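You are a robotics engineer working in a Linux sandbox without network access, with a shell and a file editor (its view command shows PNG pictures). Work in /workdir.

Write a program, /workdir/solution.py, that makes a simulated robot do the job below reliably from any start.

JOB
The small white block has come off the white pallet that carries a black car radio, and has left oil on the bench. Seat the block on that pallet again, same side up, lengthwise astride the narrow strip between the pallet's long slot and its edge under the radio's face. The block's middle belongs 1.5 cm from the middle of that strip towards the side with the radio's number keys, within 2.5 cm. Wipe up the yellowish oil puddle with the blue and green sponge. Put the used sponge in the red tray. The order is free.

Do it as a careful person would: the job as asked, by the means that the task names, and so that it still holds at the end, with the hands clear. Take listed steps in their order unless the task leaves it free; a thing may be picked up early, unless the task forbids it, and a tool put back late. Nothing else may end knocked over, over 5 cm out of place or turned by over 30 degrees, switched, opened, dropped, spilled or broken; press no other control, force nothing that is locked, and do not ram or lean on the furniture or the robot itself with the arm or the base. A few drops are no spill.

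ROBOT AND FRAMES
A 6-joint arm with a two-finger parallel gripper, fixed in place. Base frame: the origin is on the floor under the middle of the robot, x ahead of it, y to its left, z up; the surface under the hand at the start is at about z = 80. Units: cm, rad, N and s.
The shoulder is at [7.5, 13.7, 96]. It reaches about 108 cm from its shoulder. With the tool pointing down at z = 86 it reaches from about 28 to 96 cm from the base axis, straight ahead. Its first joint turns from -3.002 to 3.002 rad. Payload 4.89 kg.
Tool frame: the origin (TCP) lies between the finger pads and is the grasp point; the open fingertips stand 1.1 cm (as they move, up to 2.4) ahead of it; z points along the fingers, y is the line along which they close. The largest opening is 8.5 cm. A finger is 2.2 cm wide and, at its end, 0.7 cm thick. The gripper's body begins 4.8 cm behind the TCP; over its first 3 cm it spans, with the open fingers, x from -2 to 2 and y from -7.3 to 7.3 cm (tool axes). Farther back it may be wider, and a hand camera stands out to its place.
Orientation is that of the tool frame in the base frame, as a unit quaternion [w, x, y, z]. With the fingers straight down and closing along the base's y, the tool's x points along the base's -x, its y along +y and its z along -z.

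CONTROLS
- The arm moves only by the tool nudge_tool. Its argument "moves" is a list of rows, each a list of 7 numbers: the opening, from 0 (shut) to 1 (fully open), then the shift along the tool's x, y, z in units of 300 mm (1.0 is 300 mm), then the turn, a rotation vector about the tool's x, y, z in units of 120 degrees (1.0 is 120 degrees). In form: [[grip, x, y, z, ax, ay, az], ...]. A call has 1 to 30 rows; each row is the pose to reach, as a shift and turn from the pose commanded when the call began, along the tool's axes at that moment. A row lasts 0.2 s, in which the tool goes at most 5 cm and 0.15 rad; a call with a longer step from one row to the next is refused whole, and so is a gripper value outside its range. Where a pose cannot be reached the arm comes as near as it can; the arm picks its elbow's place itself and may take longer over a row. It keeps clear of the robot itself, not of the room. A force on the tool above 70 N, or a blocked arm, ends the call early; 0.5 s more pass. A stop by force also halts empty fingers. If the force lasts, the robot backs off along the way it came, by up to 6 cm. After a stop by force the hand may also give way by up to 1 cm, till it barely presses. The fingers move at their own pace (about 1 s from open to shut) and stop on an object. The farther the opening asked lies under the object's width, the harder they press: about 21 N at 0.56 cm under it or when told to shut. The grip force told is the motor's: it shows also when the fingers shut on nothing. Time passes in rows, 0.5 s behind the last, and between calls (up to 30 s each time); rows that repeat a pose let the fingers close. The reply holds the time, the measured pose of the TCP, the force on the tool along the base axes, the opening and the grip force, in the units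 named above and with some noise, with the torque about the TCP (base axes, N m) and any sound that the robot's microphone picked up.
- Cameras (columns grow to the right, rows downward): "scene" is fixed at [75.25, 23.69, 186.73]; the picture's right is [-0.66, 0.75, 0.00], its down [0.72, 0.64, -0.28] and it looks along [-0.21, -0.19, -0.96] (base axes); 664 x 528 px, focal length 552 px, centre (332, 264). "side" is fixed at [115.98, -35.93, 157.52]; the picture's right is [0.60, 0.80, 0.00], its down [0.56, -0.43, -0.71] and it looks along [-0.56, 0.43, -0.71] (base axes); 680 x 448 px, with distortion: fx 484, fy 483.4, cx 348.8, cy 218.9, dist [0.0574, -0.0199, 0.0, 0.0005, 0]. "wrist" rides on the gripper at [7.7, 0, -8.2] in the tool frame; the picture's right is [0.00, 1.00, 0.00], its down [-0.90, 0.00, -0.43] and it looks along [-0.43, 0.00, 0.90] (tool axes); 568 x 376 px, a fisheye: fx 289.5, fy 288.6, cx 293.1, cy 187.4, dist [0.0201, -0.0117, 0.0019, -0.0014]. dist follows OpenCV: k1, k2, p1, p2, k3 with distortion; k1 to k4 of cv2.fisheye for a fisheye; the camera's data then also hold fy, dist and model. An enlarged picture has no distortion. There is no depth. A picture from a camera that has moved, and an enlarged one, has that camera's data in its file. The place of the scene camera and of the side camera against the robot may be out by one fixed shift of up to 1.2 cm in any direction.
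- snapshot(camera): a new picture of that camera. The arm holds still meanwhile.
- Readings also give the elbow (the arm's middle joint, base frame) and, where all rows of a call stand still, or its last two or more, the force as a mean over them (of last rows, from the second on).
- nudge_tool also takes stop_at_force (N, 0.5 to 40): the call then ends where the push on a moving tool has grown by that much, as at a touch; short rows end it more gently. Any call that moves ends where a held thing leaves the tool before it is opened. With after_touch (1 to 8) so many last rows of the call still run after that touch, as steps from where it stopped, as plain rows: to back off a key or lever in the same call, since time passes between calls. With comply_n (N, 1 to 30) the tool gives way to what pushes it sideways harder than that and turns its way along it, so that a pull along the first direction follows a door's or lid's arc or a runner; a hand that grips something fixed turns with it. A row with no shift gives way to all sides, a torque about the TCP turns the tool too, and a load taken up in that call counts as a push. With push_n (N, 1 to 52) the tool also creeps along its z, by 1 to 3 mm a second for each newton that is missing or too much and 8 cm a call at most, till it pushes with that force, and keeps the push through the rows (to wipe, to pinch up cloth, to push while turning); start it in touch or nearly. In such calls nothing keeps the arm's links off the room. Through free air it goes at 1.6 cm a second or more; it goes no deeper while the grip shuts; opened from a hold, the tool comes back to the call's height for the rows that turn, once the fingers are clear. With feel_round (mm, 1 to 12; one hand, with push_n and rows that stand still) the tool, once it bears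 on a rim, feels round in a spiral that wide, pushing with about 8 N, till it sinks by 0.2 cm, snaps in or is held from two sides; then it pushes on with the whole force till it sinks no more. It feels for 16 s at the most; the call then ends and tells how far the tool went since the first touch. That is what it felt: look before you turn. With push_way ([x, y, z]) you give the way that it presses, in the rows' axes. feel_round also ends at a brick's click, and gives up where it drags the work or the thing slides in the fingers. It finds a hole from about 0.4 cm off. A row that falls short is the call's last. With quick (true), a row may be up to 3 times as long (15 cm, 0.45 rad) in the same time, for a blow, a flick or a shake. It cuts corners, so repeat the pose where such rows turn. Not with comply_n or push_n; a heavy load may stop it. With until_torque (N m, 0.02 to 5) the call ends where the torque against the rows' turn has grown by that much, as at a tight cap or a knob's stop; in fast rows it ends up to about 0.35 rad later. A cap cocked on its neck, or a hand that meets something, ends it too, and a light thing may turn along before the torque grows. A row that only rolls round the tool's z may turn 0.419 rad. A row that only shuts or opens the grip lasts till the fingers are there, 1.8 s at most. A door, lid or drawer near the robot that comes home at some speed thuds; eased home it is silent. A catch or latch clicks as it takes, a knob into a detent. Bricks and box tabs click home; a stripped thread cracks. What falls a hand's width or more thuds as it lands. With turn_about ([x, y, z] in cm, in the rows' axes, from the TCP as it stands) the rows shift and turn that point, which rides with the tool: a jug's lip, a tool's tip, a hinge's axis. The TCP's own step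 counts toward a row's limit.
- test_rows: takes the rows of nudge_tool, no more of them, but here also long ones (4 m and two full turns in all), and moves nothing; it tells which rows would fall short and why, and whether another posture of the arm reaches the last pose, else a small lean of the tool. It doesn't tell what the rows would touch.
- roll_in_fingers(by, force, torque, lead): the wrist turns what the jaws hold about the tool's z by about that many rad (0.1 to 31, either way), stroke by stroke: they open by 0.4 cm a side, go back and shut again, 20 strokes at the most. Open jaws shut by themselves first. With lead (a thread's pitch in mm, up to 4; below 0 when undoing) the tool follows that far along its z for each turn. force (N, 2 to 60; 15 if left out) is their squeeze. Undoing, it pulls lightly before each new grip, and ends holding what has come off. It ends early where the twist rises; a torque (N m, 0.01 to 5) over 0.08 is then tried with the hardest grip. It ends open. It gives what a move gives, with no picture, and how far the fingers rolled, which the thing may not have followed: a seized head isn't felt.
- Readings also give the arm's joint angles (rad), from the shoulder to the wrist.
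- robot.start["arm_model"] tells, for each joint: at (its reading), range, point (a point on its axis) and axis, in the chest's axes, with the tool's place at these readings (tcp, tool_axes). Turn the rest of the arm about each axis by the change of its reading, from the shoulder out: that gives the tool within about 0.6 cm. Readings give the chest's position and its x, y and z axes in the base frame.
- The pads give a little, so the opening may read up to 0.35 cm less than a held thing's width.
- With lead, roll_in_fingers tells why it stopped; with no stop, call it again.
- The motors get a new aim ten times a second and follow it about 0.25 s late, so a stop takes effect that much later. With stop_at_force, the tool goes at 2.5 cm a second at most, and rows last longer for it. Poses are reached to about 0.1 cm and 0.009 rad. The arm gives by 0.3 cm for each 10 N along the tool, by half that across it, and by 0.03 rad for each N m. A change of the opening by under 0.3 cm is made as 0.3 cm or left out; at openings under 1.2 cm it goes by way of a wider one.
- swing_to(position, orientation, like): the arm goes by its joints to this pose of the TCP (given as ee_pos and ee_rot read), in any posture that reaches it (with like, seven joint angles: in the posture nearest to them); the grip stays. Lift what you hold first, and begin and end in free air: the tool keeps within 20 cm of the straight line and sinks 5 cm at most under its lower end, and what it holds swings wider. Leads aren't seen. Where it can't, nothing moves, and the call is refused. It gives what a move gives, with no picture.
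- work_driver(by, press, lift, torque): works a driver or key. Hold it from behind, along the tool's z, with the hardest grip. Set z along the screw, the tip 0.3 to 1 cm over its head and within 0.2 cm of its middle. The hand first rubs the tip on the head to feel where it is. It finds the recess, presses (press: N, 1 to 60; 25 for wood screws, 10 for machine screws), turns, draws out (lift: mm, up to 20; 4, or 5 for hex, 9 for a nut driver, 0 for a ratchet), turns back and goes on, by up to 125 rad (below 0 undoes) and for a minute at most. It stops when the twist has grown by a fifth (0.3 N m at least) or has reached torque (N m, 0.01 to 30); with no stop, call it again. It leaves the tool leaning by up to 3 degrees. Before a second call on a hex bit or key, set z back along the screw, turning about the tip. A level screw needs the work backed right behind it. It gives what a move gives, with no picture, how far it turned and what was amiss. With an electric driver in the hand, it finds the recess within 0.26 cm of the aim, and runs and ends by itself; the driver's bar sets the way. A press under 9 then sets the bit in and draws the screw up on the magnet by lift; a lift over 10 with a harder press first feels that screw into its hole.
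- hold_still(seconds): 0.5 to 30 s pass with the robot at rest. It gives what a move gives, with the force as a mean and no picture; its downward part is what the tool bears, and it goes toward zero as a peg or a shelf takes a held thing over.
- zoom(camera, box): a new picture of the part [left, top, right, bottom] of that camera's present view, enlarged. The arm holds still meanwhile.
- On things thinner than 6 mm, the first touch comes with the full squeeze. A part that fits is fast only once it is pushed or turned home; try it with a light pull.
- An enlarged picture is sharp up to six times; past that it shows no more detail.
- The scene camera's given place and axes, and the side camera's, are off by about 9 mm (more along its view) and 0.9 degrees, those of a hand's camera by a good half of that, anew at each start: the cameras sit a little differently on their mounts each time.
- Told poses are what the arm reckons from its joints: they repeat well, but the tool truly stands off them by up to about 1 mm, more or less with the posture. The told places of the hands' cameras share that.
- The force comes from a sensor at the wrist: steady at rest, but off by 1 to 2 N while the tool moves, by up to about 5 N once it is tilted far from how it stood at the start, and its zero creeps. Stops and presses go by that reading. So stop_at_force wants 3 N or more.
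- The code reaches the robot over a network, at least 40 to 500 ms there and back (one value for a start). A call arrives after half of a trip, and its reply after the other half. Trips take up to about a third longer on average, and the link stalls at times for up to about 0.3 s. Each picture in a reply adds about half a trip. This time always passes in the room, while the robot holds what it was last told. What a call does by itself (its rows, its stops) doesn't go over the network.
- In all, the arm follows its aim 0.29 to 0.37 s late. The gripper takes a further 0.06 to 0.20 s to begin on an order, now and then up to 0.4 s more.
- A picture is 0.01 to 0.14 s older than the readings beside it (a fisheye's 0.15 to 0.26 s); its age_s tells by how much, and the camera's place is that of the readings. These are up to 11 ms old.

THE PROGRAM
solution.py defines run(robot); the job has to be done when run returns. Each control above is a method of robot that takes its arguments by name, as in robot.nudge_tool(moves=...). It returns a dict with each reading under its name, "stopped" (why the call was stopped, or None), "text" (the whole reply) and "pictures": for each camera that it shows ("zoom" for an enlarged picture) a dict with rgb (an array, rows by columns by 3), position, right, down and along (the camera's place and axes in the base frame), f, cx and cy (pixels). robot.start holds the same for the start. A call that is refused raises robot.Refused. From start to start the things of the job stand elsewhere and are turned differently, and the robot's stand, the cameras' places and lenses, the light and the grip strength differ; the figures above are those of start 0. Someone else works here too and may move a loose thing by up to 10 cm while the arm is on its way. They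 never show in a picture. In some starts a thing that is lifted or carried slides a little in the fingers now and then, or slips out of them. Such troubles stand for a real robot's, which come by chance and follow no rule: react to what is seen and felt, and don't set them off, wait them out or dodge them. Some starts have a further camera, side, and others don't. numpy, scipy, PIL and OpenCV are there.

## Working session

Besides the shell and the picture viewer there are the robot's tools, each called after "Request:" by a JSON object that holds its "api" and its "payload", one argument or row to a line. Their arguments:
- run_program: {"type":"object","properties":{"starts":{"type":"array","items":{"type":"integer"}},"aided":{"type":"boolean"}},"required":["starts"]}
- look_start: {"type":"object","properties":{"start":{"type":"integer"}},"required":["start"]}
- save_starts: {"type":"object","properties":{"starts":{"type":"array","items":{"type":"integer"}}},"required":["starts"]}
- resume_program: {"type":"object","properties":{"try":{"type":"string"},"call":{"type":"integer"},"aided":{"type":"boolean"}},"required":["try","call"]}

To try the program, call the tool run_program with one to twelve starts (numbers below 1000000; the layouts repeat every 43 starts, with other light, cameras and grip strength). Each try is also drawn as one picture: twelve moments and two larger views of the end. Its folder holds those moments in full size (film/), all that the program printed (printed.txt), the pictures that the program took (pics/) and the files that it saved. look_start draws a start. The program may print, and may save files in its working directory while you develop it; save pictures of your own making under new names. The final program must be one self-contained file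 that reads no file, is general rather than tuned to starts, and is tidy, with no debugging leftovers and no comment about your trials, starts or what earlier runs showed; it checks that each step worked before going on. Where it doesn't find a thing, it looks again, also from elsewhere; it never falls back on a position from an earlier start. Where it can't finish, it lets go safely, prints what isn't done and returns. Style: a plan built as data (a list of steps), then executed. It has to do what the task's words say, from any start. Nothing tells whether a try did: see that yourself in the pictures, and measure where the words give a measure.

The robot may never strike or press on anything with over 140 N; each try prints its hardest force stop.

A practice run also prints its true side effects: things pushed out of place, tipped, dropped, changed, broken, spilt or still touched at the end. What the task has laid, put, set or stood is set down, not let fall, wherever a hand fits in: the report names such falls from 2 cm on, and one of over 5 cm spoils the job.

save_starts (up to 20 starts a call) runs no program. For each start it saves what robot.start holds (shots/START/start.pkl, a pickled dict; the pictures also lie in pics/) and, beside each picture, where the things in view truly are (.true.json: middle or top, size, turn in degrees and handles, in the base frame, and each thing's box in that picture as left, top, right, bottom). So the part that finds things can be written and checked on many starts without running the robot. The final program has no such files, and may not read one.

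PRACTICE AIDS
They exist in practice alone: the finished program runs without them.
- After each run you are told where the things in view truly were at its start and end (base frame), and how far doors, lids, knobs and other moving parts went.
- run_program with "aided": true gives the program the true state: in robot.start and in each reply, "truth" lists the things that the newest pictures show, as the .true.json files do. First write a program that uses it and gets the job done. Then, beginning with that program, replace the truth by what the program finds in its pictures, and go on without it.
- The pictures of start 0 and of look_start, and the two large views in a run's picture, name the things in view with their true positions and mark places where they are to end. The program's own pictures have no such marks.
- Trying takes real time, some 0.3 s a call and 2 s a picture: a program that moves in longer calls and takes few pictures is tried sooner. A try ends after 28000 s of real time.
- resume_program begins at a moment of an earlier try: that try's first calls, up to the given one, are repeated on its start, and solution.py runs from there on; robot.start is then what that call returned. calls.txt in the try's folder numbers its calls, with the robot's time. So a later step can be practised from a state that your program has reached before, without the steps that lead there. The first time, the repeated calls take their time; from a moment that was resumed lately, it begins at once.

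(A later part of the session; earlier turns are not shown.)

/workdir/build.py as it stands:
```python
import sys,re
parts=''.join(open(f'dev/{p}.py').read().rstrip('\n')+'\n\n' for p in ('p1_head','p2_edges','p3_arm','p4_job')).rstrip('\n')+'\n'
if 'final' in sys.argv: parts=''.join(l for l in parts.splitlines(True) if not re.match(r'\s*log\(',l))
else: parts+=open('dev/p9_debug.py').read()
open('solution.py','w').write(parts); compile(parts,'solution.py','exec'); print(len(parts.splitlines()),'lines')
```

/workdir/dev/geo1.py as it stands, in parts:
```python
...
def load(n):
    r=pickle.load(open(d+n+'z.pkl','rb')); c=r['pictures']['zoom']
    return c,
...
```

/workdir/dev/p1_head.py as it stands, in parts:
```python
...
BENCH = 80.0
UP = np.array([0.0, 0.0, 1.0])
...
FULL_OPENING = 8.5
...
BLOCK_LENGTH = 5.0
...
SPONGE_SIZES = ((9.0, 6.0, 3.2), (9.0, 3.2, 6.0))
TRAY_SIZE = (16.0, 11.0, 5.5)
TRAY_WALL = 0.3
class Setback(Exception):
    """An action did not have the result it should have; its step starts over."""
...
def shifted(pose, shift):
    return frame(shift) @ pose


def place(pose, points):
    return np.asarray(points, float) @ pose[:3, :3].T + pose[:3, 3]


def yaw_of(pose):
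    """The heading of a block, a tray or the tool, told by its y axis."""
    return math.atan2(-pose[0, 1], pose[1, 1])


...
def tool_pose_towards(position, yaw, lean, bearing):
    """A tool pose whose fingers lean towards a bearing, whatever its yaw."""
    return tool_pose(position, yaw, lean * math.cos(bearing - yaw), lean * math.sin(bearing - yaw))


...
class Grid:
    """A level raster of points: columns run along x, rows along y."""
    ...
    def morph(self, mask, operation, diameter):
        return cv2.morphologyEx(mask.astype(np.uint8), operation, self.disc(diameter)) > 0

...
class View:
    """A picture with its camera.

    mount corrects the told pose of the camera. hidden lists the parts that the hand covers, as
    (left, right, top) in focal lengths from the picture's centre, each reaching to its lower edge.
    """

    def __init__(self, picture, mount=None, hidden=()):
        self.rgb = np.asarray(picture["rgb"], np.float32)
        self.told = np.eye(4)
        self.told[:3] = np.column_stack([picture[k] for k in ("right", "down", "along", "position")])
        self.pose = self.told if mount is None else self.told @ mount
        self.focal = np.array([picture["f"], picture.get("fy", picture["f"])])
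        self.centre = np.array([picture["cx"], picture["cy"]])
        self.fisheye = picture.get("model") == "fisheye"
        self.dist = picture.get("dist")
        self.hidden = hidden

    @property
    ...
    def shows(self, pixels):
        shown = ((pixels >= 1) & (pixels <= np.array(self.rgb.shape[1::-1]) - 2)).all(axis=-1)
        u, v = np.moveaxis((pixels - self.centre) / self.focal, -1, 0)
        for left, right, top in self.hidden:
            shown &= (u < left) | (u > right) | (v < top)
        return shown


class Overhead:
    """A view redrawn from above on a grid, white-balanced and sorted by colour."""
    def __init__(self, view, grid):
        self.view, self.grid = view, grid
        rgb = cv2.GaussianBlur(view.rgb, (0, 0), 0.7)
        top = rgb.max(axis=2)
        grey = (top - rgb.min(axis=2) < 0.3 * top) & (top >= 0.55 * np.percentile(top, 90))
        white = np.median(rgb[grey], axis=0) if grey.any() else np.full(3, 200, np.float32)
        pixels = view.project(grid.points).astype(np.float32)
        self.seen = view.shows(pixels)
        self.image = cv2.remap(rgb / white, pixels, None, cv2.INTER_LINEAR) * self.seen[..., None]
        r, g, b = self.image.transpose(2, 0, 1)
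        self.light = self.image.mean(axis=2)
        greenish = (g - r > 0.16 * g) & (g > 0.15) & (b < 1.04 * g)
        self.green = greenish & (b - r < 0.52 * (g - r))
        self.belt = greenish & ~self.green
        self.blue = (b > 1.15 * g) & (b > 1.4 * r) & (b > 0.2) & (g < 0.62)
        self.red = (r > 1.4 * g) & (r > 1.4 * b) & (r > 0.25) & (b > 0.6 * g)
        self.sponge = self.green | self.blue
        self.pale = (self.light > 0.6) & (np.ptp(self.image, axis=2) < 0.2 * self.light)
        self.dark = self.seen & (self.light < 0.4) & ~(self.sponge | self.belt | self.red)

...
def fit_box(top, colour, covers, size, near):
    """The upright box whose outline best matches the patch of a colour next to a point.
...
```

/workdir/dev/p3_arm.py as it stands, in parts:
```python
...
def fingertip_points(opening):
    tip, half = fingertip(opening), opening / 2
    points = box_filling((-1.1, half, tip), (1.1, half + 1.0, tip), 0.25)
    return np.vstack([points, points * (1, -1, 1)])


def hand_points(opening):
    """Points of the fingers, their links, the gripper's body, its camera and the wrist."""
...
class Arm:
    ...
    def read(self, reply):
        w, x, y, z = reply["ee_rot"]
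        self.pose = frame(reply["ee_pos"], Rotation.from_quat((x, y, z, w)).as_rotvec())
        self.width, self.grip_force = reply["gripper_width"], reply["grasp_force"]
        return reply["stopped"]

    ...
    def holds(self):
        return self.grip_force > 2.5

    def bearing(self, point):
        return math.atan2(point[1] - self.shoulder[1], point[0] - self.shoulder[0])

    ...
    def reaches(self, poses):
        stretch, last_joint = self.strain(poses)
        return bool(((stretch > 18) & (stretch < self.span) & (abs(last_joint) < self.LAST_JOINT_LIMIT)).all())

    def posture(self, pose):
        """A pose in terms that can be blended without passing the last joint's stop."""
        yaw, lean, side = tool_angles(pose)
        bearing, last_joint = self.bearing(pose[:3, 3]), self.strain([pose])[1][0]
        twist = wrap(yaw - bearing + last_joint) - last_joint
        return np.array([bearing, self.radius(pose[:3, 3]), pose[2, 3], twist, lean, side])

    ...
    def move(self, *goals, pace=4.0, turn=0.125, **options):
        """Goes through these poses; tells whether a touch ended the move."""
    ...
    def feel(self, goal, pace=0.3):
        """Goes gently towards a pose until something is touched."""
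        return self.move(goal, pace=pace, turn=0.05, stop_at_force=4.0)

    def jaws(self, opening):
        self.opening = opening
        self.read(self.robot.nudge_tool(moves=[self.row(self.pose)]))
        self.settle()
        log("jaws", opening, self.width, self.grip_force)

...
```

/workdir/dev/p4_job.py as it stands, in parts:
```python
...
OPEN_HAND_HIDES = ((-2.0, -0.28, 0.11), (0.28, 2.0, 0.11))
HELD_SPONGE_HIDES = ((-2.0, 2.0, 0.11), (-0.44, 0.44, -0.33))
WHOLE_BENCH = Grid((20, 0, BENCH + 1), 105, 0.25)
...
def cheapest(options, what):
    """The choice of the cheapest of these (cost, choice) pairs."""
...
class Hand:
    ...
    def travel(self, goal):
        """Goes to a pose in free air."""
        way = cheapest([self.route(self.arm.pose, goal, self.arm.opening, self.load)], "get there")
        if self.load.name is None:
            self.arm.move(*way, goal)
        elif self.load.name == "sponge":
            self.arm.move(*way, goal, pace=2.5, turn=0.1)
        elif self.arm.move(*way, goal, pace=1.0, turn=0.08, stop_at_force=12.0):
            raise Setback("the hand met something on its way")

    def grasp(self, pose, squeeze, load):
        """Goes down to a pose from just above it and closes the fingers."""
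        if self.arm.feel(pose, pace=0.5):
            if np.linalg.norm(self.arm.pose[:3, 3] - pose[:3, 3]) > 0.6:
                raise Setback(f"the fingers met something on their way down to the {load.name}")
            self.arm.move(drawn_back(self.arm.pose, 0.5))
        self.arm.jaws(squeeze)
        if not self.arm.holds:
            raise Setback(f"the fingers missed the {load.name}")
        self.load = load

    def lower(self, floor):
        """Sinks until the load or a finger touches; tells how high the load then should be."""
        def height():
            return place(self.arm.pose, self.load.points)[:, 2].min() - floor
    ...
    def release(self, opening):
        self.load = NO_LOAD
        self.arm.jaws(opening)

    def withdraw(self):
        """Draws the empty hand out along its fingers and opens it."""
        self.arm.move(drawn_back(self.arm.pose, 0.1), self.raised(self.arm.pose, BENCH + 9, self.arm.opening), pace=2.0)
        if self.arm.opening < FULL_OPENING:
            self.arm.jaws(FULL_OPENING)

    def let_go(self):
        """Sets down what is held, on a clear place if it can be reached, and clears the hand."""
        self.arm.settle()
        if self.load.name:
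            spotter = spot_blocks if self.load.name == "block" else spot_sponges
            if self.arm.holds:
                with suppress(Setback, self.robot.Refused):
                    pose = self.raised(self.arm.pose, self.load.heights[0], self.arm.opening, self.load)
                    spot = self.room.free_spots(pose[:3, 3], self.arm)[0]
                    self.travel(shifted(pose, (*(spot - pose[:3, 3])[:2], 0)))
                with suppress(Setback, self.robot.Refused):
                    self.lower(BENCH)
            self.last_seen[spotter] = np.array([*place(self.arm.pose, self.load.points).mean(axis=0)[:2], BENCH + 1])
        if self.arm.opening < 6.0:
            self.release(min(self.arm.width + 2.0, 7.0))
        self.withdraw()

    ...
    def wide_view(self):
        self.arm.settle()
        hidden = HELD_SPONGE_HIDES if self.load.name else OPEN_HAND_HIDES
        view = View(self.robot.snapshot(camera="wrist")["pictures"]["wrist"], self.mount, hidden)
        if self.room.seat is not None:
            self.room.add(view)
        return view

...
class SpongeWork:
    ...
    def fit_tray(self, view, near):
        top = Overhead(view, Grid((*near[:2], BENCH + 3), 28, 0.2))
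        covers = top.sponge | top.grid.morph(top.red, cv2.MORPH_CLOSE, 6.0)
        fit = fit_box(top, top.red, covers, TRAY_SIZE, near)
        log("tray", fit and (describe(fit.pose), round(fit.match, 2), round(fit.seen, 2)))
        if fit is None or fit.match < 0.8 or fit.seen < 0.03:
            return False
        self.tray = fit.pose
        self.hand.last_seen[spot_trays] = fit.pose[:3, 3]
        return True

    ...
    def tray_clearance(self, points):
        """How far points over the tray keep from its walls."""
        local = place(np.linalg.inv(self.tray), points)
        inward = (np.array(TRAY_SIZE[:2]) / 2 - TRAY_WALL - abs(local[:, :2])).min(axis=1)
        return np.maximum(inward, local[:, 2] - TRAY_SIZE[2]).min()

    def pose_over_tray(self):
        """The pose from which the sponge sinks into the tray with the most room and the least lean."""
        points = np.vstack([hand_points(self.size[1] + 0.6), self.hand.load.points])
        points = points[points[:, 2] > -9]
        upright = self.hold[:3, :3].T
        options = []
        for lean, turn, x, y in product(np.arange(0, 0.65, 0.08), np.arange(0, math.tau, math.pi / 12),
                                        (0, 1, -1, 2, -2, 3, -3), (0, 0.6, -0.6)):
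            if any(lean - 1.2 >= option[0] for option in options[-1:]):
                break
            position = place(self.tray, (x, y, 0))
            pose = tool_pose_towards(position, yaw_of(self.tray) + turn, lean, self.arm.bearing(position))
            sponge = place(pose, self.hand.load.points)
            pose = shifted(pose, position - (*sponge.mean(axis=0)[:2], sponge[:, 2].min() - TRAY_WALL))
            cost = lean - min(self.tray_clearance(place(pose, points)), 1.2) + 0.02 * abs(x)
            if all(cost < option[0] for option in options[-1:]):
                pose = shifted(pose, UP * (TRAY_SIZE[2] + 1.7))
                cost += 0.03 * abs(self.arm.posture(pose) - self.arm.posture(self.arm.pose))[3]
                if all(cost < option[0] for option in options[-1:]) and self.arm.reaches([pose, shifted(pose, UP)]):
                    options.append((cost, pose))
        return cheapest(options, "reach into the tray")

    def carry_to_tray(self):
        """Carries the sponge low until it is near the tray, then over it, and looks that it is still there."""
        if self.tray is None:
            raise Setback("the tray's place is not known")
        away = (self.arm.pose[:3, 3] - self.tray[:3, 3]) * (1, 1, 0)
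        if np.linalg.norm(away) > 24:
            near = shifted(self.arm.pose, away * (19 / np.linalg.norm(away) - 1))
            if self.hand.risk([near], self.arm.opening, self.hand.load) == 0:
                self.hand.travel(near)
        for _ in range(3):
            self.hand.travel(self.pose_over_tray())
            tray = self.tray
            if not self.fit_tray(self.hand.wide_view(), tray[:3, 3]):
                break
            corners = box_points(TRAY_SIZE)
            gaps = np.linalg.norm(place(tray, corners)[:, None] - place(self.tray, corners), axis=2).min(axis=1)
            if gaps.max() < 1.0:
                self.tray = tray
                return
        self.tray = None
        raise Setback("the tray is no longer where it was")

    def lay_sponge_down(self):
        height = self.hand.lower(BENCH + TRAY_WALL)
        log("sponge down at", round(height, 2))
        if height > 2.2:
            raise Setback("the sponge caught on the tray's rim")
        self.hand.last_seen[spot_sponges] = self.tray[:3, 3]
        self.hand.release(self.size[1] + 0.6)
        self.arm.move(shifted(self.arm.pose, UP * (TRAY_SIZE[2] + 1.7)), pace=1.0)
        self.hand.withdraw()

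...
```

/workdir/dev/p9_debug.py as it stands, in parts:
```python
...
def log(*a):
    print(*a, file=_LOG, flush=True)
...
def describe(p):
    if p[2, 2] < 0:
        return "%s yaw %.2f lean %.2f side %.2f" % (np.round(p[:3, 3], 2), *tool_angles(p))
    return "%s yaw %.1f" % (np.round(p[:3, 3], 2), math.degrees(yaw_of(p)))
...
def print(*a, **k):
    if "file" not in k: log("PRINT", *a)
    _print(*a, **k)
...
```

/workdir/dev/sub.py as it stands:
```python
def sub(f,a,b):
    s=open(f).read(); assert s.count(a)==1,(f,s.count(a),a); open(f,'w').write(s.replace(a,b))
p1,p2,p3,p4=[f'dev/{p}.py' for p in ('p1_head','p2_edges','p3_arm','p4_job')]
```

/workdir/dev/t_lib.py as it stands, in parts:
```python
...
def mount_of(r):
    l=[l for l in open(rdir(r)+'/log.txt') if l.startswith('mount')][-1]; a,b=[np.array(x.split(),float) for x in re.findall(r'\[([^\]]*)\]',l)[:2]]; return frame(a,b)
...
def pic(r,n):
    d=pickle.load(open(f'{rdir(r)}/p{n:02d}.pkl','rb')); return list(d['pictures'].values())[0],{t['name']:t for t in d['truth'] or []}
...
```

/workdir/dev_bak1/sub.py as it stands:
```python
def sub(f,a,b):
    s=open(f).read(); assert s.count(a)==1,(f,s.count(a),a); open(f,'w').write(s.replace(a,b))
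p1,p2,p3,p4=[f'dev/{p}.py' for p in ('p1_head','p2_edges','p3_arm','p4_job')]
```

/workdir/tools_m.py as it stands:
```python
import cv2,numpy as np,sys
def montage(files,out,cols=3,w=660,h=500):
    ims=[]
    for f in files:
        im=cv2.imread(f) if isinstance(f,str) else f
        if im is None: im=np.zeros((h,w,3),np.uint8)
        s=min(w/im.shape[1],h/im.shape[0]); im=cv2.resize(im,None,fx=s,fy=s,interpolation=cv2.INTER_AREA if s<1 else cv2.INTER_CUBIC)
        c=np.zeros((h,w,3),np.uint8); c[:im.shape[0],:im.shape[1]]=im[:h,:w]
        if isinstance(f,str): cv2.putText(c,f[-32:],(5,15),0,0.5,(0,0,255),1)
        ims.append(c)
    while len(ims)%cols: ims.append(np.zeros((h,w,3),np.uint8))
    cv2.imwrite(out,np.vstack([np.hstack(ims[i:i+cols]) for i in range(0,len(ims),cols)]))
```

View /workdir/tmp/a.png

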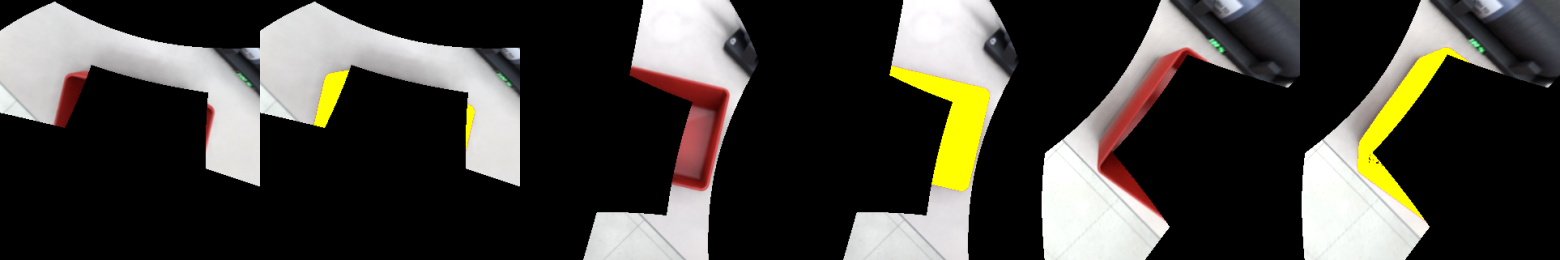

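```bash
cd /workdir && python3 show.py 9.3 all | awk '/sighting spot_puddles/{exit} /sighting spot_blocks/{f=1} f' | grep -v "^choose get\|^choose look\|^fits\|^others\|^first" | sed 's/, (S.*//' | cut -c1-175
```

```text
sighting spot_blocks 0.14 [75.  0. 81.]
move 8 [ 72.55  -0.15 102.94] yaw -0.00 lean 0.00 side 0.01 8.51 0.0 {} None
PIC 5 call 15 snapshot  [(B[76.2, -1.1, 80.9], 57.0, 0)
PIC 6 call 17 zoom  [(B[76.2, -1.1, 80.9], 57.0, 0)
move 8 [76.5  -0.94 92.78] yaw 0.79 lean -0.00 side 0.00 8.51 0.0 {} None
PIC 7 call 20 zoom  [(B[76.2, -1.1, 80.9], 57.0, 0)
two looks [(11.6, 0.88)] [76.25 -0.98 80.95] yaw 56.8 roll -0.1 pitch -0.0
seated? -27.98 -2.22 0.05 1.78
choose take the block 0.2
transfer 0.0 0.36 [91.36 17.13 82.5 ] yaw -45.2 roll -0.0 pitch 0.0
move 17 [78.82 -2.72 86.78] yaw 2.56 lean 0.37 side -0.00 8.51 0.0 {} None
jaws 6.7 6.73 0.0
PIC 8 call 25 zoom  [(B[76.2, -1.1, 80.9], 57.0, 0)
hover 0.91 [76.28 -0.96 80.85] yaw 56.8 roll -0.3 pitch -0.1
move 2 [78.39 -2.24 84.83] yaw 2.56 lean 0.36 side -0.00 6.73 0.1 {} None
   call 27 t 46.6 F [0.8, -0.7, -0.7] []
move 5 [77.6  -1.82 82.63] yaw 2.56 lean 0.36 side -0.00 6.73 0.0 {g: 4.0} None
jaws 4.25 5.0 24.4
   call 30 t 55.1 F [-0.2, -0.4, 0.2] []
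move 20 [83.82  5.01 84.17] yaw 1.79 lean 0.36 side 0.00 4.11 0.4 {g: 12.0} stopped in row 13: the held thing left the tool; the commanded pose is now the measured one
PRINT setback: the thing slipped out of the fingers
jaws 6.11 6.1 0.2
move 5 [84.36  2.51 91.15] yaw 1.79 lean 0.36 side 0.00 6.1 0.2 {} None
jaws 8.5 8.51 0.1
move 14 [ 81.04   6.38 102.99] yaw 0.08 lean -0.00 side 0.00 8.51 0.1 {} None
PIC 9 call 39 snapshot  [(B[83.1, 6.4, 80.9], 20.0, 0)
PIC 10 call 41 zoom  [(B[83.1, 6.4, 80.9], 20.0, 0)
move 8 [83.28  6.5  93.  ] yaw 0.89 lean 0.00 side -0.00 8.51 0.0 {} None
PIC 11 call 44 zoom  [(B[83.1, 6.4, 80.9], 20.0, 0)
two looks [(12.3, 0.89)] [83.28  6.53 80.76] yaw 19.9 roll 0.1 pitch -0.0
seated? -17.7 -1.84 -0.14 1.137
choose take the block 0.13
transfer 0.0 0.36 [91.36 17.13 82.5 ] yaw -45.2 roll -0.0 pitch 0.0
move 11 [84.35  3.56 86.69] yaw 1.92 lean 0.36 side 0.00 8.51 0.1 {} None
jaws 6.7 6.73 0.0
PIC 12 call 49 zoom  [(B[83.1, 6.4, 80.9], 20.0, 0)
hover 0.94 [83.26  6.52 80.84] yaw 20.0 roll 0.0 pitch -0.1
move 2 [84.12  4.25 84.88] yaw 1.92 lean 0.36 side 0.00 6.73 0.0 {} None
   call 51 t 87.5 F [0.3, -0.5, -0.3] []
move 5 [83.76  5.08 82.56] yaw 1.92 lean 0.37 side 0.00 6.73 0.0 {g: 4.0} None
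jaws 4.25 5.0 27.6
   call 54 t 93.0 F [-0.7, -0.7, 0.9] []
move 18 [84.67  5.58 84.16] yaw 1.81 lean 0.36 side -0.00 4.33 0.4 {g: 12.0} stopped in row 4: the held thing left the tool; the commanded pose is now the measured one
PRINT setback: the thing slipped out of the fingers
jaws 6.33 6.33 0.0
move 5 [85.23  2.99 91.05] yaw 1.81 lean 0.36 side -0.00 6.33 0.2 {} None
jaws 8.5 8.51 0.0
move 16 [ 81.85   6.94 102.92] yaw 0.09 lean 0.00 side 0.00 8.51 0.1 {} None
PIC 13 call 63 snapshot  [(B[83.8, 6.6, 80.9], 11.0, 0)
PIC 14 call 65 zoom  [(B[83.8, 6.6, 80.9], 11.0, 0)
move 8 [83.94  6.71 92.97] yaw 0.88 lean -0.00 side 0.00 8.51 0.1 {} None
PIC 15 call 68 zoom  [(B[83.8, 6.6, 80.9], 11.0, 0)
two looks [(11.2, 0.86)] [83.91  6.72 80.75] yaw 10.9 roll -0.1 pitch 0.0
seated? -17.13 -2.15 -0.15 0.98
choose take the block 0.11
transfer 0.0 0.36 [91.36 17.13 82.5 ] yaw -45.2 roll -0.0 pitch 0.0
move 9 [84.54  3.57 86.73] yaw 1.77 lean 0.36 side -0.00 8.51 0.1 {} None
jaws 6.7 6.73 0.1
PIC 16 call 73 zoom  [(B[83.8, 6.6, 80.9], 11.0, 0)
hover 0.94 [83.9   6.71 80.81] yaw 10.9 roll -0.2 pitch 0.1
move 2 [84.38  4.34 84.88] yaw 1.76 lean 0.36 side -0.00 6.73 0.0 {} None
   call 75 t 125.4 F [0.3, -0.4, -0.3] []
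move 6 [84.19  5.21 82.52] yaw 1.76 lean 0.36 side -0.00 6.73 0.0 {g: 4.0} None
jaws 4.25 5.0 26.7
   call 78 t 135.6 F [-0.7, -0.1, -0.1] []
move 16 [90.25 16.03 84.13] yaw 0.78 lean 0.36 side 0.01 5.0 27.1 {g: 12.0} None
PIC 17 call 80 zoom  [(B[91.3, 17.1, 82.6], -45.0, 1)
hold 0.84 0.16 [91.46 17.21 82.45] yaw -45.0 roll -1.1 pitch 0.4 expected [91.33 17.12 82.42] yaw -45.0 roll -0.1 pitch 0.3
   call 81 t 140.0 F [-0.8, -0.3, 0.2] []
move 8 [92.85 18.66 83.53] yaw 0.78 lean 0.34 side -0.00 5.0 27.6 {g: 6.0} None
   call 82 t 143.3 F [-1.3, -0.2, 0.0] []
move 12 [93.56 19.23 83.39] yaw 0.78 lean 0.34 side 0.00 5.0 26.6 {g: 4.0} stopped in row 12: TOUCH
edge at [ 0.17 -0.06  0.76]
   call 83 t 145.0 F [-0.5, -0.3, 1.3] []
move 6 [93.54 19.21 82.9 ] yaw 0.78 lean 0.34 side 0.00 5.0 27.5 {g: 4.0} stopped in row 5: TOUCH
set down at 0.27 [94.7  20.36 81.17] yaw -45.3 roll 0.2 pitch 0.0
jaws 6.2 6.22 0.1
move 6 [91.51 17.27 91.09] yaw 0.78 lean 0.34 side -0.00 6.22 0.0 {} None
jaws 8.5 8.51 0.1
move 6 [ 88.98  18.98 102.77] yaw 0.23 lean 0.15 side -0.00 8.51 0.1 {} None
PIC 18 call 91 snapshot  [(B[94.5, 20.2, 80.9], -45.0, 0)
PIC 19 call 93 zoom  [(B[94.5, 20.2, 80.9], -45.0, 0)
move 8 [93.47 19.09 92.64] yaw 1.03 lean 0.14 side -0.03 8.51 0.1 {} None
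PIC 20 call 96 zoom  [(B[94.5, 20.2, 80.9], -45.0, 0)
two looks [(8.6, 0.87)] [94.64 20.31 80.86] yaw -45.4 roll -0.1 pitch 0.0
seated? 0.07 -0.06 -0.04 0.003
```

```bash
cd /workdir && python3 - <<'E'
exec(open('dev/sub.py').read())
sub(p1,'''    (left, right, top) in focal lengths from the picture's centre, each reaching to its lower edge.
    """

    def __init__(self, picture, mount=None, hidden=()):''','''    (left, right, top) in focal lengths from the picture's centre, each reaching to its lower edge.
    past_sponge tells that the sponge in the picture is in the hand, not on the bench.
    """

    def __init__(self, picture, mount=None, hidden=(), past_sponge=False):''')
sub(p1,"        self.hidden = hidden\n","        self.hidden, self.past_sponge = hidden, past_sponge\n")
sub(p1,'''        self.seen = view.shows(pixels)
        self.image = cv2.remap(rgb / white, pixels, None, cv2.INTER_LINEAR) * self.seen[..., None]
''','''        image = cv2.remap(rgb / white, pixels, None, cv2.INTER_LINEAR)
        self.seen = view.shows(pixels)
        if view.past_sponge:
            self.seen &= ~grid.morph(image.max(axis=2) > 1.2 * image[..., 0] + 0.02, cv2.MORPH_DILATE, 1.6)
        self.image = image * self.seen[..., None]
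''')
sub(p4,"HELD_SPONGE_HIDES = ((-2.0, 2.0, 0.11), (-0.44, 0.44, -0.33))","FULL_HAND_HIDES = ((-2.0, 2.0, 0.11),)")
sub(p4,'''        hidden = HELD_SPONGE_HIDES if self.load.name else OPEN_HAND_HIDES
        view = View(self.robot.snapshot(camera="wrist")["pictures"]["wrist"], self.mount, hidden)
''','''        full = self.load.name == "sponge"
        picture = self.robot.snapshot(camera="wrist")["pictures"]["wrist"]
        view = View(picture, self.mount, FULL_HAND_HIDES if full else OPEN_HAND_HIDES, full)
''')
sub(p3,"return self.grip_force > 2.5","return self.grip_force > 1.5")
sub(p4,'''        self.arm.jaws(squeeze)
        if not self.arm.holds:
            raise Setback(f"the fingers missed the {load.name}")
        self.load = load
''','''        self.load = load
        self.arm.jaws(squeeze)
        if not self.arm.holds:
            raise Setback(f"the fingers missed the {load.name}")
''')
sub(p4,'''    def withdraw(self):''','''    def release_sponge(self, floor):
        """Opens wide and rises a little. If the sponge hangs on a fingertip, it is stripped off."""
        low = self.arm.pose
        for _ in range(3):
            self.release(FULL_OPENING)
            self.arm.move(shifted(low, 4.5 * UP), pace=1.0)
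            top = Overhead(self.wide_view(), Grid((*low[:2, 3], floor + 3), 12, 0.25))
            log("sponge looks", top.sponge.sum() * top.grid.cell ** 2)
            if top.sponge.sum() * top.grid.cell ** 2 < 100:
                return
            depth = place(low, fingertip_points(FULL_OPENING))[:, 2].min() - floor - 1.2
            self.arm.feel(shifted(low, -depth * UP), pace=0.5)
            self.arm.jaws(SPONGE_SIZES[0][1] - 0.5)
        self.release(FULL_OPENING)

    def withdraw(self):''')
sub(p4,'''        if self.arm.opening < 6.0:
            self.release(min(self.arm.width + 2.0, 7.0))
''','''        if self.load.name == "sponge":
            self.release_sponge(BENCH)
        elif self.load.name == "block":
            self.release(BLOCK_LENGTH + 1.7)
''')
sub(p4,'''        self.hand.release(self.size[1] + 0.6)
        self.arm.move(shifted(self.arm.pose, UP * (TRAY_SIZE[2] + 1.7)), pace=1.0)
''','''        self.hand.release_sponge(BENCH + TRAY_WALL)
        self.arm.move(shifted(self.arm.pose, 2.5 * UP), pace=1.0)
''')
a=open(p4).read()
i=a.index('    def pose_over_tray(self'); j=a.index('    def carry_to_tray(')
a=a[:i]+'''    def pose_over_tray(self):
        """The pose from which the sponge sinks into the tray with the most room and the least lean."""
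        points = np.vstack([hand_points(FULL_OPENING), self.hand.load.points])
        points, middle = points[points[:, 2] > -9], self.tray[:3, 3]
        options = []
        for lean, turn in product(np.arange(0, 0.65, 0.08), np.arange(0, math.tau, math.pi / 12)):
            pose = tool_pose_towards(middle, yaw_of(self.tray) + turn, lean, self.arm.bearing(middle))
            sponge = place(pose, self.hand.load.points)
            pose = shifted(pose, middle - (*sponge.mean(axis=0)[:2], sponge[:, 2].min() - TRAY_WALL))
            cost = lean + 0.03 * abs(self.arm.posture(pose) - self.arm.posture(self.arm.pose))[3]
            for x, y in product(range(-3, 4), (-0.5, 0, 0.5)):
                low = shifted(pose, self.tray[:3, :2] @ (x, y))
                high = shifted(low, UP * (TRAY_SIZE[2] + 1.5))
                if self.arm.reaches([low, high]):
                    room = min(self.tray_clearance(place(low, points)), 1.2)
                    options.append((cost + 0.02 * abs(x) - room, high))
        return cheapest(options, "reach into the tray")

'''+a[j:]
open(p4,'w').write(a)
sub(p4,"covers = top.sponge | top.grid.morph(top.red, cv2.MORPH_CLOSE, 6.0)","covers = top.sponge | top.grid.morph(top.red, cv2.MORPH_CLOSE, 6.0)")
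E
python3 build.py; cat > dev/t_x.py <<'E'
exec(open('dev/t_lib.py').read())
ims=[]
for r,n in (('9.6',23),('9.6',24),('9.6',25),('9.3',26)):
    c,T=pic(r,n); v=View(c,mount_of(r),FULL_HAND_HIDES,True); t=T['reject tray']['centre']
    top=Overhead(v,Grid((*t[:2],83),28,.2)); covers = top.sponge | top.grid.morph(top.red, cv2.MORPH_CLOSE, 6.0)
    f=fit_box(top,top.red,covers,TRAY_SIZE,np.array(t)); print(describe(f.pose),f.match,f.seen,t,T['reject tray']['yaw']+90)
E
python3 dev/t_x.py
```

```text
1561 lines
[ 86.9  -40.03  80.  ] yaw 166.2 0.9577464788732394 0.26192592592592595 [87.0, -40.0, 82.7] 167.0
[ 87.17 -40.    80.  ] yaw 167.3 0.9747714808043876 0.41727969948348725 [87.0, -40.0, 82.7] 167.0
[ 87.   -39.97  80.  ] yaw 166.2 0.9578189300411523 0.27782751417487317 [87.0, -40.0, 82.7] 167.0
[ 95.11 -38.1   80.  ] yaw 53.9 0.9618252311362958 0.45010467550593164 [95.0, -38.1, 82.7] 54.0
```

Request:
{"api": "run_program", "payload": {
  "starts": [3,6,7,8,9,10],
  "aided": true
}}

```text
start 3: the program ran to its end; ended at 242 s after 134 calls; force stops 0; side effects: none; picture: runs/014_start3/film.png
truly, at the start (base frame, cm): small white edge block middle [76.2, -1.1, 80.9], turned 57.0 degrees; pallet front edge top [94.3, 20.3, 80.0], turned -45.0 degrees; sponge middle [72.3, 11.0, 81.6]; reject tray middle [95.0, -38.1, 82.7], turned -36.0 degrees; scan button middle [50.4, 32.3, 82.6], slid to -0.0 (shut 0.0, open 0.2); yellow code scanner middle [51.3, 31.5, 81.3], turned -45.0 degrees; blue print button middle [18.0, 36.3, 87.7], slid to -0.0 (shut 0.0, open 0.2); label printer plug middle [40.5, 49.7, 86.2], turned -45.0 degrees; printer lid middle [21.2, 43.8, 88.2], turned to -0.0 degrees (shut 0.0, open 110.0)
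truly, at the end (base frame, cm): small white edge block middle [94.5, 20.2, 80.9], turned -45.0 degrees; pallet front edge top [94.3, 20.3, 80.0], turned -45.0 degrees; sponge middle [95.0, -38.1, 82.0]; reject tray middle [94.5, -38.6, 82.7], turned -36.0 degrees; radio upper right soft key middle [101.1, 20.3, 90.2], slid to -0.0 (shut 0.0, open 0.1); radio lower right soft key middle [100.9, 20.1, 88.1], slid to -0.0 (shut 0.0, open 0.1); radio number one key middle [102.8, 19.2, 92.1], slid to -0.0 (shut 0.0, open 0.1); radio tone key middle [98.0, 22.2, 84.4], slid to -0.0 (shut 0.0, open 0.1); radio seek key middle [96.1, 24.0, 84.4], slid to -0.0 (shut 0.0, open 0.1); radio upper left soft key middle [92.4, 29.0, 90.2], slid to -0.0 (shut 0.0, open 0.1); radio number two key middle [104.0, 18.2, 92.1], slid to -0.0 (shut 0.0, open 0.1); radio number five key middle [103.9, 18.1, 90.8], slid to -0.0 (shut 0.0, open 0.1); radio back key middle [94.3, 25.9, 84.4], slid to -0.0 (shut 0.0, open 0.1); radio lower left soft key middle [92.2, 28.8, 88.1], slid to -0.0 (shut 0.0, open 0.1); radio eject key middle [104.2, 18.4, 93.6], slid to -0.0 (shut 0.0, open 0.1); radio number eight key middle [103.7, 18.0, 89.5], slid to -0.0 (shut 0.0, open 0.1)
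truly, parts that move: scan button slides from 0 (shut) to 2 (open) mm: -0 at the start, -0 to -0 on the way, -0 at the end; blue print button slides from 0 (shut) to 2 (open) mm: -0 at the start, -0 to -0 on the way, -0 at the end; printer lid turns from 0 (shut) to 110 (open) degrees: -0 at the start, -0 to -0 on the way, -0 at the end; radio power key slides from 0 (shut) to 1 (open) mm: -0 at the start, -0 to -0 on the way, -0 at the end; radio am key slides from 0 (shut) to 1 (open) mm: -0 at the start, -0 to -0 on the way, -0 at the end; radio upper left soft key slides from 0 (shut) to 1 (open) mm: -0 at the start, -0 to -0 on the way, -0 at the end; radio fm key slides from 0 (shut) to 1 (open) mm: -0 at the start, -0 to -0 on the way, -0 at the end; radio disc key slides from 0 (shut) to 1 (open) mm: -0 at the start, -0 to -0 on the way, -0 at the end
setback: the thing slipped out of the fingers
done: the pallet is found and measured
done: the block is seated on the pallet
done: the oil is wiped up
done: the sponge lies in the red tray
done: the block is in its seat at the end

start 6: the program ran to its end; ended at 189 s after 102 calls; force stops 0; side effects: none; picture: runs/014_start6/film.png
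truly, at the start (base frame, cm): small white edge block middle [92.1, -2.9, 80.9], turned -90.0 degrees; pallet front edge top [94.3, 13.2, 80.0], turned -45.0 degrees; sponge middle [75.8, 5.2, 81.6]; reject tray middle [87.0, -40.0, 82.7], turned 77.0 degrees; scan button middle [50.4, 25.2, 82.6], slid to -0.0 (shut 0.0, open 0.2); yellow code scanner middle [51.3, 24.4, 81.3], turned -45.0 degrees; label printer plug middle [40.5, 42.6, 86.2], turned -45.0 degrees; printer lid middle [21.2, 36.7, 88.2], turned to -0.0 degrees (shut 0.0, open 110.0); label printer cord middle [34.1, 40.7, 80.8]; blue print button middle [18.0, 29.3, 87.7], slid to -0.0 (shut 0.0, open 0.2); label printer middle [18.8, 34.4, 83.9], turned -45.0 degrees
truly, at the end (base frame, cm): small white edge block middle [94.4, 13.2, 80.9], turned -45.0 degrees; pallet front edge top [94.3, 13.2, 80.0], turned -45.0 degrees; sponge middle [85.9, -39.6, 82.0]; reject tray middle [87.0, -40.0, 82.7], turned 77.0 degrees; radio upper right soft key middle [101.1, 13.3, 90.2], slid to -0.0 (shut 0.0, open 0.1); radio upper left soft key middle [92.4, 21.9, 90.2], slid to -0.0 (shut 0.0, open 0.1); radio lower right soft key middle [100.9, 13.0, 88.1], slid to -0.0 (shut 0.0, open 0.1); radio seek key middle [96.1, 16.9, 84.4], slid to -0.0 (shut 0.0, open 0.1); radio lower left soft key middle [92.2, 21.7, 88.1], slid to -0.0 (shut 0.0, open 0.1); radio number one key middle [102.8, 12.1, 92.1], slid to -0.0 (shut 0.0, open 0.1); radio number four key middle [102.7, 12.0, 90.8], slid to -0.0 (shut 0.0, open 0.1); radio tone key middle [98.0, 15.1, 84.4], slid to -0.0 (shut 0.0, open 0.1); radio back key middle [94.3, 18.8, 84.4], slid to -0.0 (shut 0.0, open 0.1); radio number seven key middle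 [102.6, 11.9, 89.5], slid to -0.0 (shut 0.0, open 0.1); radio star key middle [102.5, 11.7, 88.2], slid to -0.0 (shut 0.0, open 0.1); radio am key middle [91.0, 24.0, 92.0], slid to -0.0 (shut 0.0, open 0.1)
truly, parts that move: scan button slides from 0 (shut) to 2 (open) mm: -0 at the start, -0 to -0 on the way, -0 at the end; printer lid turns from 0 (shut) to 110 (open) degrees: -0 at the start, -0 to -0 on the way, -0 at the end; blue print button slides from 0 (shut) to 2 (open) mm: -0 at the start, -0 to -0 on the way, -0 at the end; radio power key slides from 0 (shut) to 1 (open) mm: -0 at the start, -0 to -0 on the way, -0 at the end; radio am key slides from 0 (shut) to 1 (open) mm: -0 at the start, -0 to -0 on the way, -0 at the end; radio upper left soft key slides from 0 (shut) to 1 (open) mm: -0 at the start, -0 to -0 on the way, -0 at the end; radio fm key slides from 0 (shut) to 1 (open) mm: -0 at the start, -0 to -0 on the way, -0 at the end; radio disc key slides from 0 (shut) to 1 (open) mm: -0 at the start, -0 to -0 on the way, -0 at the end
done: the pallet is found and measured
done: the block is seated on the pallet
done: the oil is wiped up
done: the sponge lies in the red tray
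done: the block is in its seat at the end

start 7: the program ran to its end; ended at 194 s after 103 calls; force stops 0; side effects: none; picture: runs/014_start7/film.png
truly, at the start (base frame, cm): small white edge block middle [55.1, 54.0, 80.9], turned 177.0 degrees; pallet front edge top [52.3, 71.0, 80.0], turned 0.0 degrees; sponge middle [43.8, 57.1, 81.6]; reject tray middle [64.8, 34.3, 82.7], turned 153.0 degrees
truly, at the end (base frame, cm): small white edge block middle [52.4, 71.1, 80.9], turned 0.0 degrees; pallet front edge top [52.3, 71.0, 80.0], turned 0.0 degrees; sponge middle [64.7, 34.1, 82.0]; reject tray middle [64.8, 34.3, 82.7], turned 153.0 degrees; radio upper right soft key middle [57.2, 75.9, 90.2], slid to -0.0 (shut 0.0, open 0.1); radio upper left soft key middle [44.9, 75.9, 90.2], slid to -0.0 (shut 0.0, open 0.1); radio lower right soft key middle [57.2, 75.6, 88.1], slid to -0.0 (shut 0.0, open 0.1); radio seek key middle [51.0, 74.9, 84.4], slid to -0.0 (shut 0.0, open 0.1); radio lower left soft key middle [44.9, 75.6, 88.1], slid to -0.0 (shut 0.0, open 0.1); radio number one key middle [59.2, 76.3, 92.1], slid to -0.0 (shut 0.0, open 0.1); radio tone key middle [53.6, 75.0, 84.4], slid to -0.0 (shut 0.0, open 0.1); radio number four key middle [59.2, 76.1, 90.8], slid to -0.0 (shut 0.0, open 0.1); radio back key middle [48.4, 75.0, 84.4], slid to -0.0 (shut 0.0, open 0.1); radio number seven key middle [59.2, 75.9, 89.5], slid to -0.0 (shut 0.0, open 0.1); radio star key middle [59.2, 75.8, 88.2], slid to -0.0 (shut 0.0, open 0.1); radio am key middle [42.3, 76.3, 92.0], slid to -0.0 (shut 0.0, open 0.1)
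truly, parts that move: radio eject key slides from 0 (shut) to 1 (open) mm: -0 at the start, -0 to -0 on the way, -0 at the end; radio power key slides from 0 (shut) to 1 (open) mm: -0 at the start, -0 to -0 on the way, -0 at the end; radio number one key slides from 0 (shut) to 1 (open) mm: -0 at the start, -0 to -0 on the way, -0 at the end; radio am key slides from 0 (shut) to 1 (open) mm: -0 at the start, -0 to -0 on the way, -0 at the end; radio upper right soft key slides from 0 (shut) to 1 (open) mm: -0 at the start, -0 to -0 on the way, -0 at the end; radio upper left soft key slides from 0 (shut) to 1 (open) mm: -0 at the start, -0 to -0 on the way, -0 at the end; radio number two key slides from 0 (shut) to 1 (open) mm: -0 at the start, -0 to -0 on the way, -0 at the end; radio number four key slides from 0 (shut) to 1 (open) mm: -0 at the start, -0 to -0 on the way, -0 at the end
done: the pallet is found and measured
done: the block is seated on the pallet
done: the oil is wiped up
done: the sponge lies in the red tray
done: the block is in its seat at the end

start 8: the program ran to its end; ended at 235 s after 128 calls; force stops 0; side effects: none; picture: runs/014_start8/film.png
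truly, at the start (base frame, cm): small white edge block middle [91.5, 3.0, 80.9], turned 157.0 degrees; pallet front edge top [97.8, 16.8, 80.0], turned -45.0 degrees; sponge middle [77.4, 12.7, 81.6]; reject tray middle [81.4, -17.6, 82.7], turned 51.0 degrees; scan button middle [54.0, 28.8, 82.6], slid to -0.0 (shut 0.0, open 0.2); yellow code scanner middle [54.8, 27.9, 81.3], turned -45.0 degrees; blue print button middle [21.5, 32.8, 87.7], slid to -0.0 (shut 0.0, open 0.2); printer lid middle [24.7, 40.3, 88.2], turned to -0.0 degrees (shut 0.0, open 110.0); label printer plug middle [44.1, 46.2, 86.2], turned -45.0 degrees; label printer middle [22.3, 37.9, 83.9], turned -45.0 degrees; label printer cord middle [37.6, 44.2, 80.8]
truly, at the end (base frame, cm): small white edge block middle [98.0, 16.7, 80.9], turned -45.0 degrees; pallet front edge top [97.8, 16.8, 80.0], turned -45.0 degrees; sponge middle [81.4, -17.7, 82.0]; reject tray middle [81.4, -17.6, 82.7], turned 51.0 degrees; radio upper right soft key middle [104.7, 16.8, 90.2], slid to -0.0 (shut 0.0, open 0.1); radio lower right soft key middle [104.5, 16.6, 88.1], slid to -0.0 (shut 0.0, open 0.1); radio upper left soft key middle [96.0, 25.5, 90.2], slid to -0.0 (shut 0.0, open 0.1); radio seek key middle [99.7, 20.5, 84.4], slid to -0.0 (shut 0.0, open 0.1); radio lower left soft key middle [95.8, 25.3, 88.1], slid to -0.0 (shut 0.0, open 0.1); radio tone key middle [101.5, 18.7, 84.4], slid to -0.0 (shut 0.0, open 0.1); radio number one key middle [106.4, 15.7, 92.1], slid to -0.0 (shut 0.0, open 0.1); radio number four key middle [106.3, 15.5, 90.8], slid to -0.0 (shut 0.0, open 0.1); radio back key middle [97.9, 22.3, 84.4], slid to -0.0 (shut 0.0, open 0.1); radio number seven key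 middle [106.1, 15.4, 89.5], slid to -0.0 (shut 0.0, open 0.1); radio star key middle [106.0, 15.3, 88.2], slid to -0.0 (shut 0.0, open 0.1); radio number two key middle [107.5, 14.7, 92.1], slid to -0.0 (shut 0.0, open 0.1)
truly, parts that move: scan button slides from 0 (shut) to 2 (open) mm: -0 at the start, -0 to -0 on the way, -0 at the end; blue print button slides from 0 (shut) to 2 (open) mm: -0 at the start, -0 to -0 on the way, -0 at the end; printer lid turns from 0 (shut) to 110 (open) degrees: -0 at the start, -0 to -0 on the way, -0 at the end; radio power key slides from 0 (shut) to 1 (open) mm: -0 at the start, -0 to -0 on the way, -0 at the end; radio am key slides from 0 (shut) to 1 (open) mm: -0 at the start, -0 to -0 on the way, -0 at the end; radio upper left soft key slides from 0 (shut) to 1 (open) mm: -0 at the start, -0 to -0 on the way, -0 at the end; radio fm key slides from 0 (shut) to 1 (open) mm: -0 at the start, -0 to -0 on the way, -0 at the end; radio disc key slides from 0 (shut) to 1 (open) mm: -0 at the start, -0 to -0 on the way, -0 at the end
done: the pallet is found and measured
done: the block is seated on the pallet
done: the oil is wiped up
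done: the sponge lies in the red tray
done: the block is in its seat at the end

start 9: the program ran to its end; ended at 171 s after 101 calls; force stops 0; side effects: none; picture: runs/014_start9/film.png
truly, at the start (base frame, cm): small white edge block middle [86.7, 1.0, 80.9], turned -127.0 degrees; pallet front edge top [94.3, 13.2, 80.0], turned -45.0 degrees; sponge middle [69.3, 9.6, 81.6]; reject tray middle [75.0, -25.5, 82.7], turned -118.0 degrees
truly, at the end (base frame, cm): small white edge block middle [94.4, 13.2, 80.9], turned -46.0 degrees; pallet front edge top [94.3, 13.2, 80.0], turned -45.0 degrees; sponge middle [74.8, -25.5, 82.0]; reject tray middle [75.0, -25.5, 82.7], turned -118.0 degrees; radio upper right soft key middle [101.1, 13.3, 90.2], slid to -0.0 (shut 0.0, open 0.1); radio upper left soft key middle [92.4, 21.9, 90.2], slid to -0.0 (shut 0.0, open 0.1); radio lower right soft key middle [100.9, 13.0, 88.1], slid to -0.0 (shut 0.0, open 0.1); radio seek key middle [96.1, 16.9, 84.4], slid to -0.0 (shut 0.0, open 0.1); radio lower left soft key middle [92.2, 21.7, 88.1], slid to -0.0 (shut 0.0, open 0.1); radio tone key middle [98.0, 15.1, 84.4], slid to -0.0 (shut 0.0, open 0.1); radio number one key middle [102.8, 12.1, 92.1], slid to -0.0 (shut 0.0, open 0.1); radio back key middle [94.3, 18.8, 84.4], slid to -0.0 (shut 0.0, open 0.1); radio number four key middle [102.7, 12.0, 90.8], slid to -0.0 (shut 0.0, open 0.1); radio number seven key middle [102.6, 11.9, 89.5], slid to -0.0 (shut 0.0, open 0.1); radio star key middle [102.5, 11.7, 88.2], slid to -0.0 (shut 0.0, open 0.1); radio am key middle [91.0, 24.0, 92.0], slid to -0.0 (shut 0.0, open 0.1)
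truly, parts that move: radio power key slides from 0 (shut) to 1 (open) mm: -0 at the start, -0 to -0 on the way, -0 at the end; radio am key slides from 0 (shut) to 1 (open) mm: -0 at the start, -0 to -0 on the way, -0 at the end; radio upper left soft key slides from 0 (shut) to 1 (open) mm: -0 at the start, -0 to -0 on the way, -0 at the end; radio fm key slides from 0 (shut) to 1 (open) mm: -0 at the start, -0 to -0 on the way, -0 at the end; radio disc key slides from 0 (shut) to 1 (open) mm: -0 at the start, -0 to -0 on the way, -0 at the end; radio number one key slides from 0 (shut) to 1 (open) mm: -0 at the start, -0 to -0 on the way, -0 at the end; radio eject key slides from 0 (shut) to 1 (open) mm: -0 at the start, -0 to -0 on the way, -0 at the end; radio upper right soft key slides from 0 (shut) to 1 (open) mm: -0 at the start, -0 to -0 on the way, -0 at the end
done: the pallet is found and measured
done: the block is seated on the pallet
done: the oil is wiped up
done: the sponge lies in the red tray
done: the block is in its seat at the end

start 10: the program ran to its end; ended at 173 s after 104 calls; force stops 0; side effects: none; picture: runs/014_start10/film.png
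truly, at the start (base frame, cm): small white edge block middle [79.0, -4.6, 80.9], turned -43.0 degrees; pallet front edge top [97.8, 16.8, 80.0], turned -45.0 degrees; sponge middle [75.3, 23.9, 81.8]; reject tray middle [98.5, -36.0, 82.7], turned -55.0 degrees
truly, at the end (base frame, cm): small white edge block middle [98.0, 16.7, 80.9], turned -45.0 degrees; pallet front edge top [97.8, 16.8, 80.0], turned -45.0 degrees; sponge middle [98.8, -36.0, 82.0]; reject tray middle [98.4, -35.9, 82.7], turned -55.0 degrees; radio upper right soft key middle [104.7, 16.8, 90.2], slid to -0.0 (shut 0.0, open 0.1); radio upper left soft key middle [96.0, 25.5, 90.2], slid to -0.0 (shut 0.0, open 0.1); radio lower right soft key middle [104.5, 16.6, 88.1], slid to -0.0 (shut 0.0, open 0.1); radio seek key middle [99.7, 20.5, 84.4], slid to -0.0 (shut 0.0, open 0.1); radio lower left soft key middle [95.8, 25.3, 88.1], slid to -0.0 (shut 0.0, open 0.1); radio tone key middle [101.5, 18.7, 84.4], slid to -0.0 (shut 0.0, open 0.1); radio number one key middle [106.4, 15.7, 92.1], slid to -0.0 (shut 0.0, open 0.1); radio back key middle [97.8, 22.4, 84.4], slid to -0.0 (shut 0.0, open 0.1); radio number four key middle [106.2, 15.6, 90.8], slid to -0.0 (shut 0.0, open 0.1); radio am key middle [94.5, 27.6, 92.0], slid to -0.0 (shut 0.0, open 0.1); radio disc key middle [94.3, 27.5, 90.4], slid to -0.0 (shut 0.0, open 0.1); radio number two key middle [107.5, 14.7, 92.1], slid to -0.0 (shut 0.0, open 0.1)
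truly, parts that move: radio eject key slides from 0 (shut) to 1 (open) mm: -0 at the start, -0 to -0 on the way, -0 at the end; radio number one key slides from 0 (shut) to 1 (open) mm: -0 at the start, -0 to -0 on the way, -0 at the end; radio number two key slides from 0 (shut) to 1 (open) mm: -0 at the start, -0 to -0 on the way, -0 at the end; radio upper right soft key slides from 0 (shut) to 1 (open) mm: -0 at the start, -0 to -0 on the way, -0 at the end; radio number four key slides from 0 (shut) to 1 (open) mm: -0 at the start, -0 to -0 on the way, -0 at the end; radio number three key slides from 0 (shut) to 1 (open) mm: -0 at the start, -0 to -0 on the way, -0 at the end; radio number five key slides from 0 (shut) to 1 (open) mm: -0 at the start, -0 to -0 on the way, -0 at the end; radio number six key slides from 0 (shut) to 1 (open) mm: -0 at the start, -0 to -0 on the way, -0 at the end
done: the pallet is found and measured
done: the block is seated on the pallet
done: the oil is wiped up
done: the sponge lies in the red tray
done: the block is in its seat at the end
```

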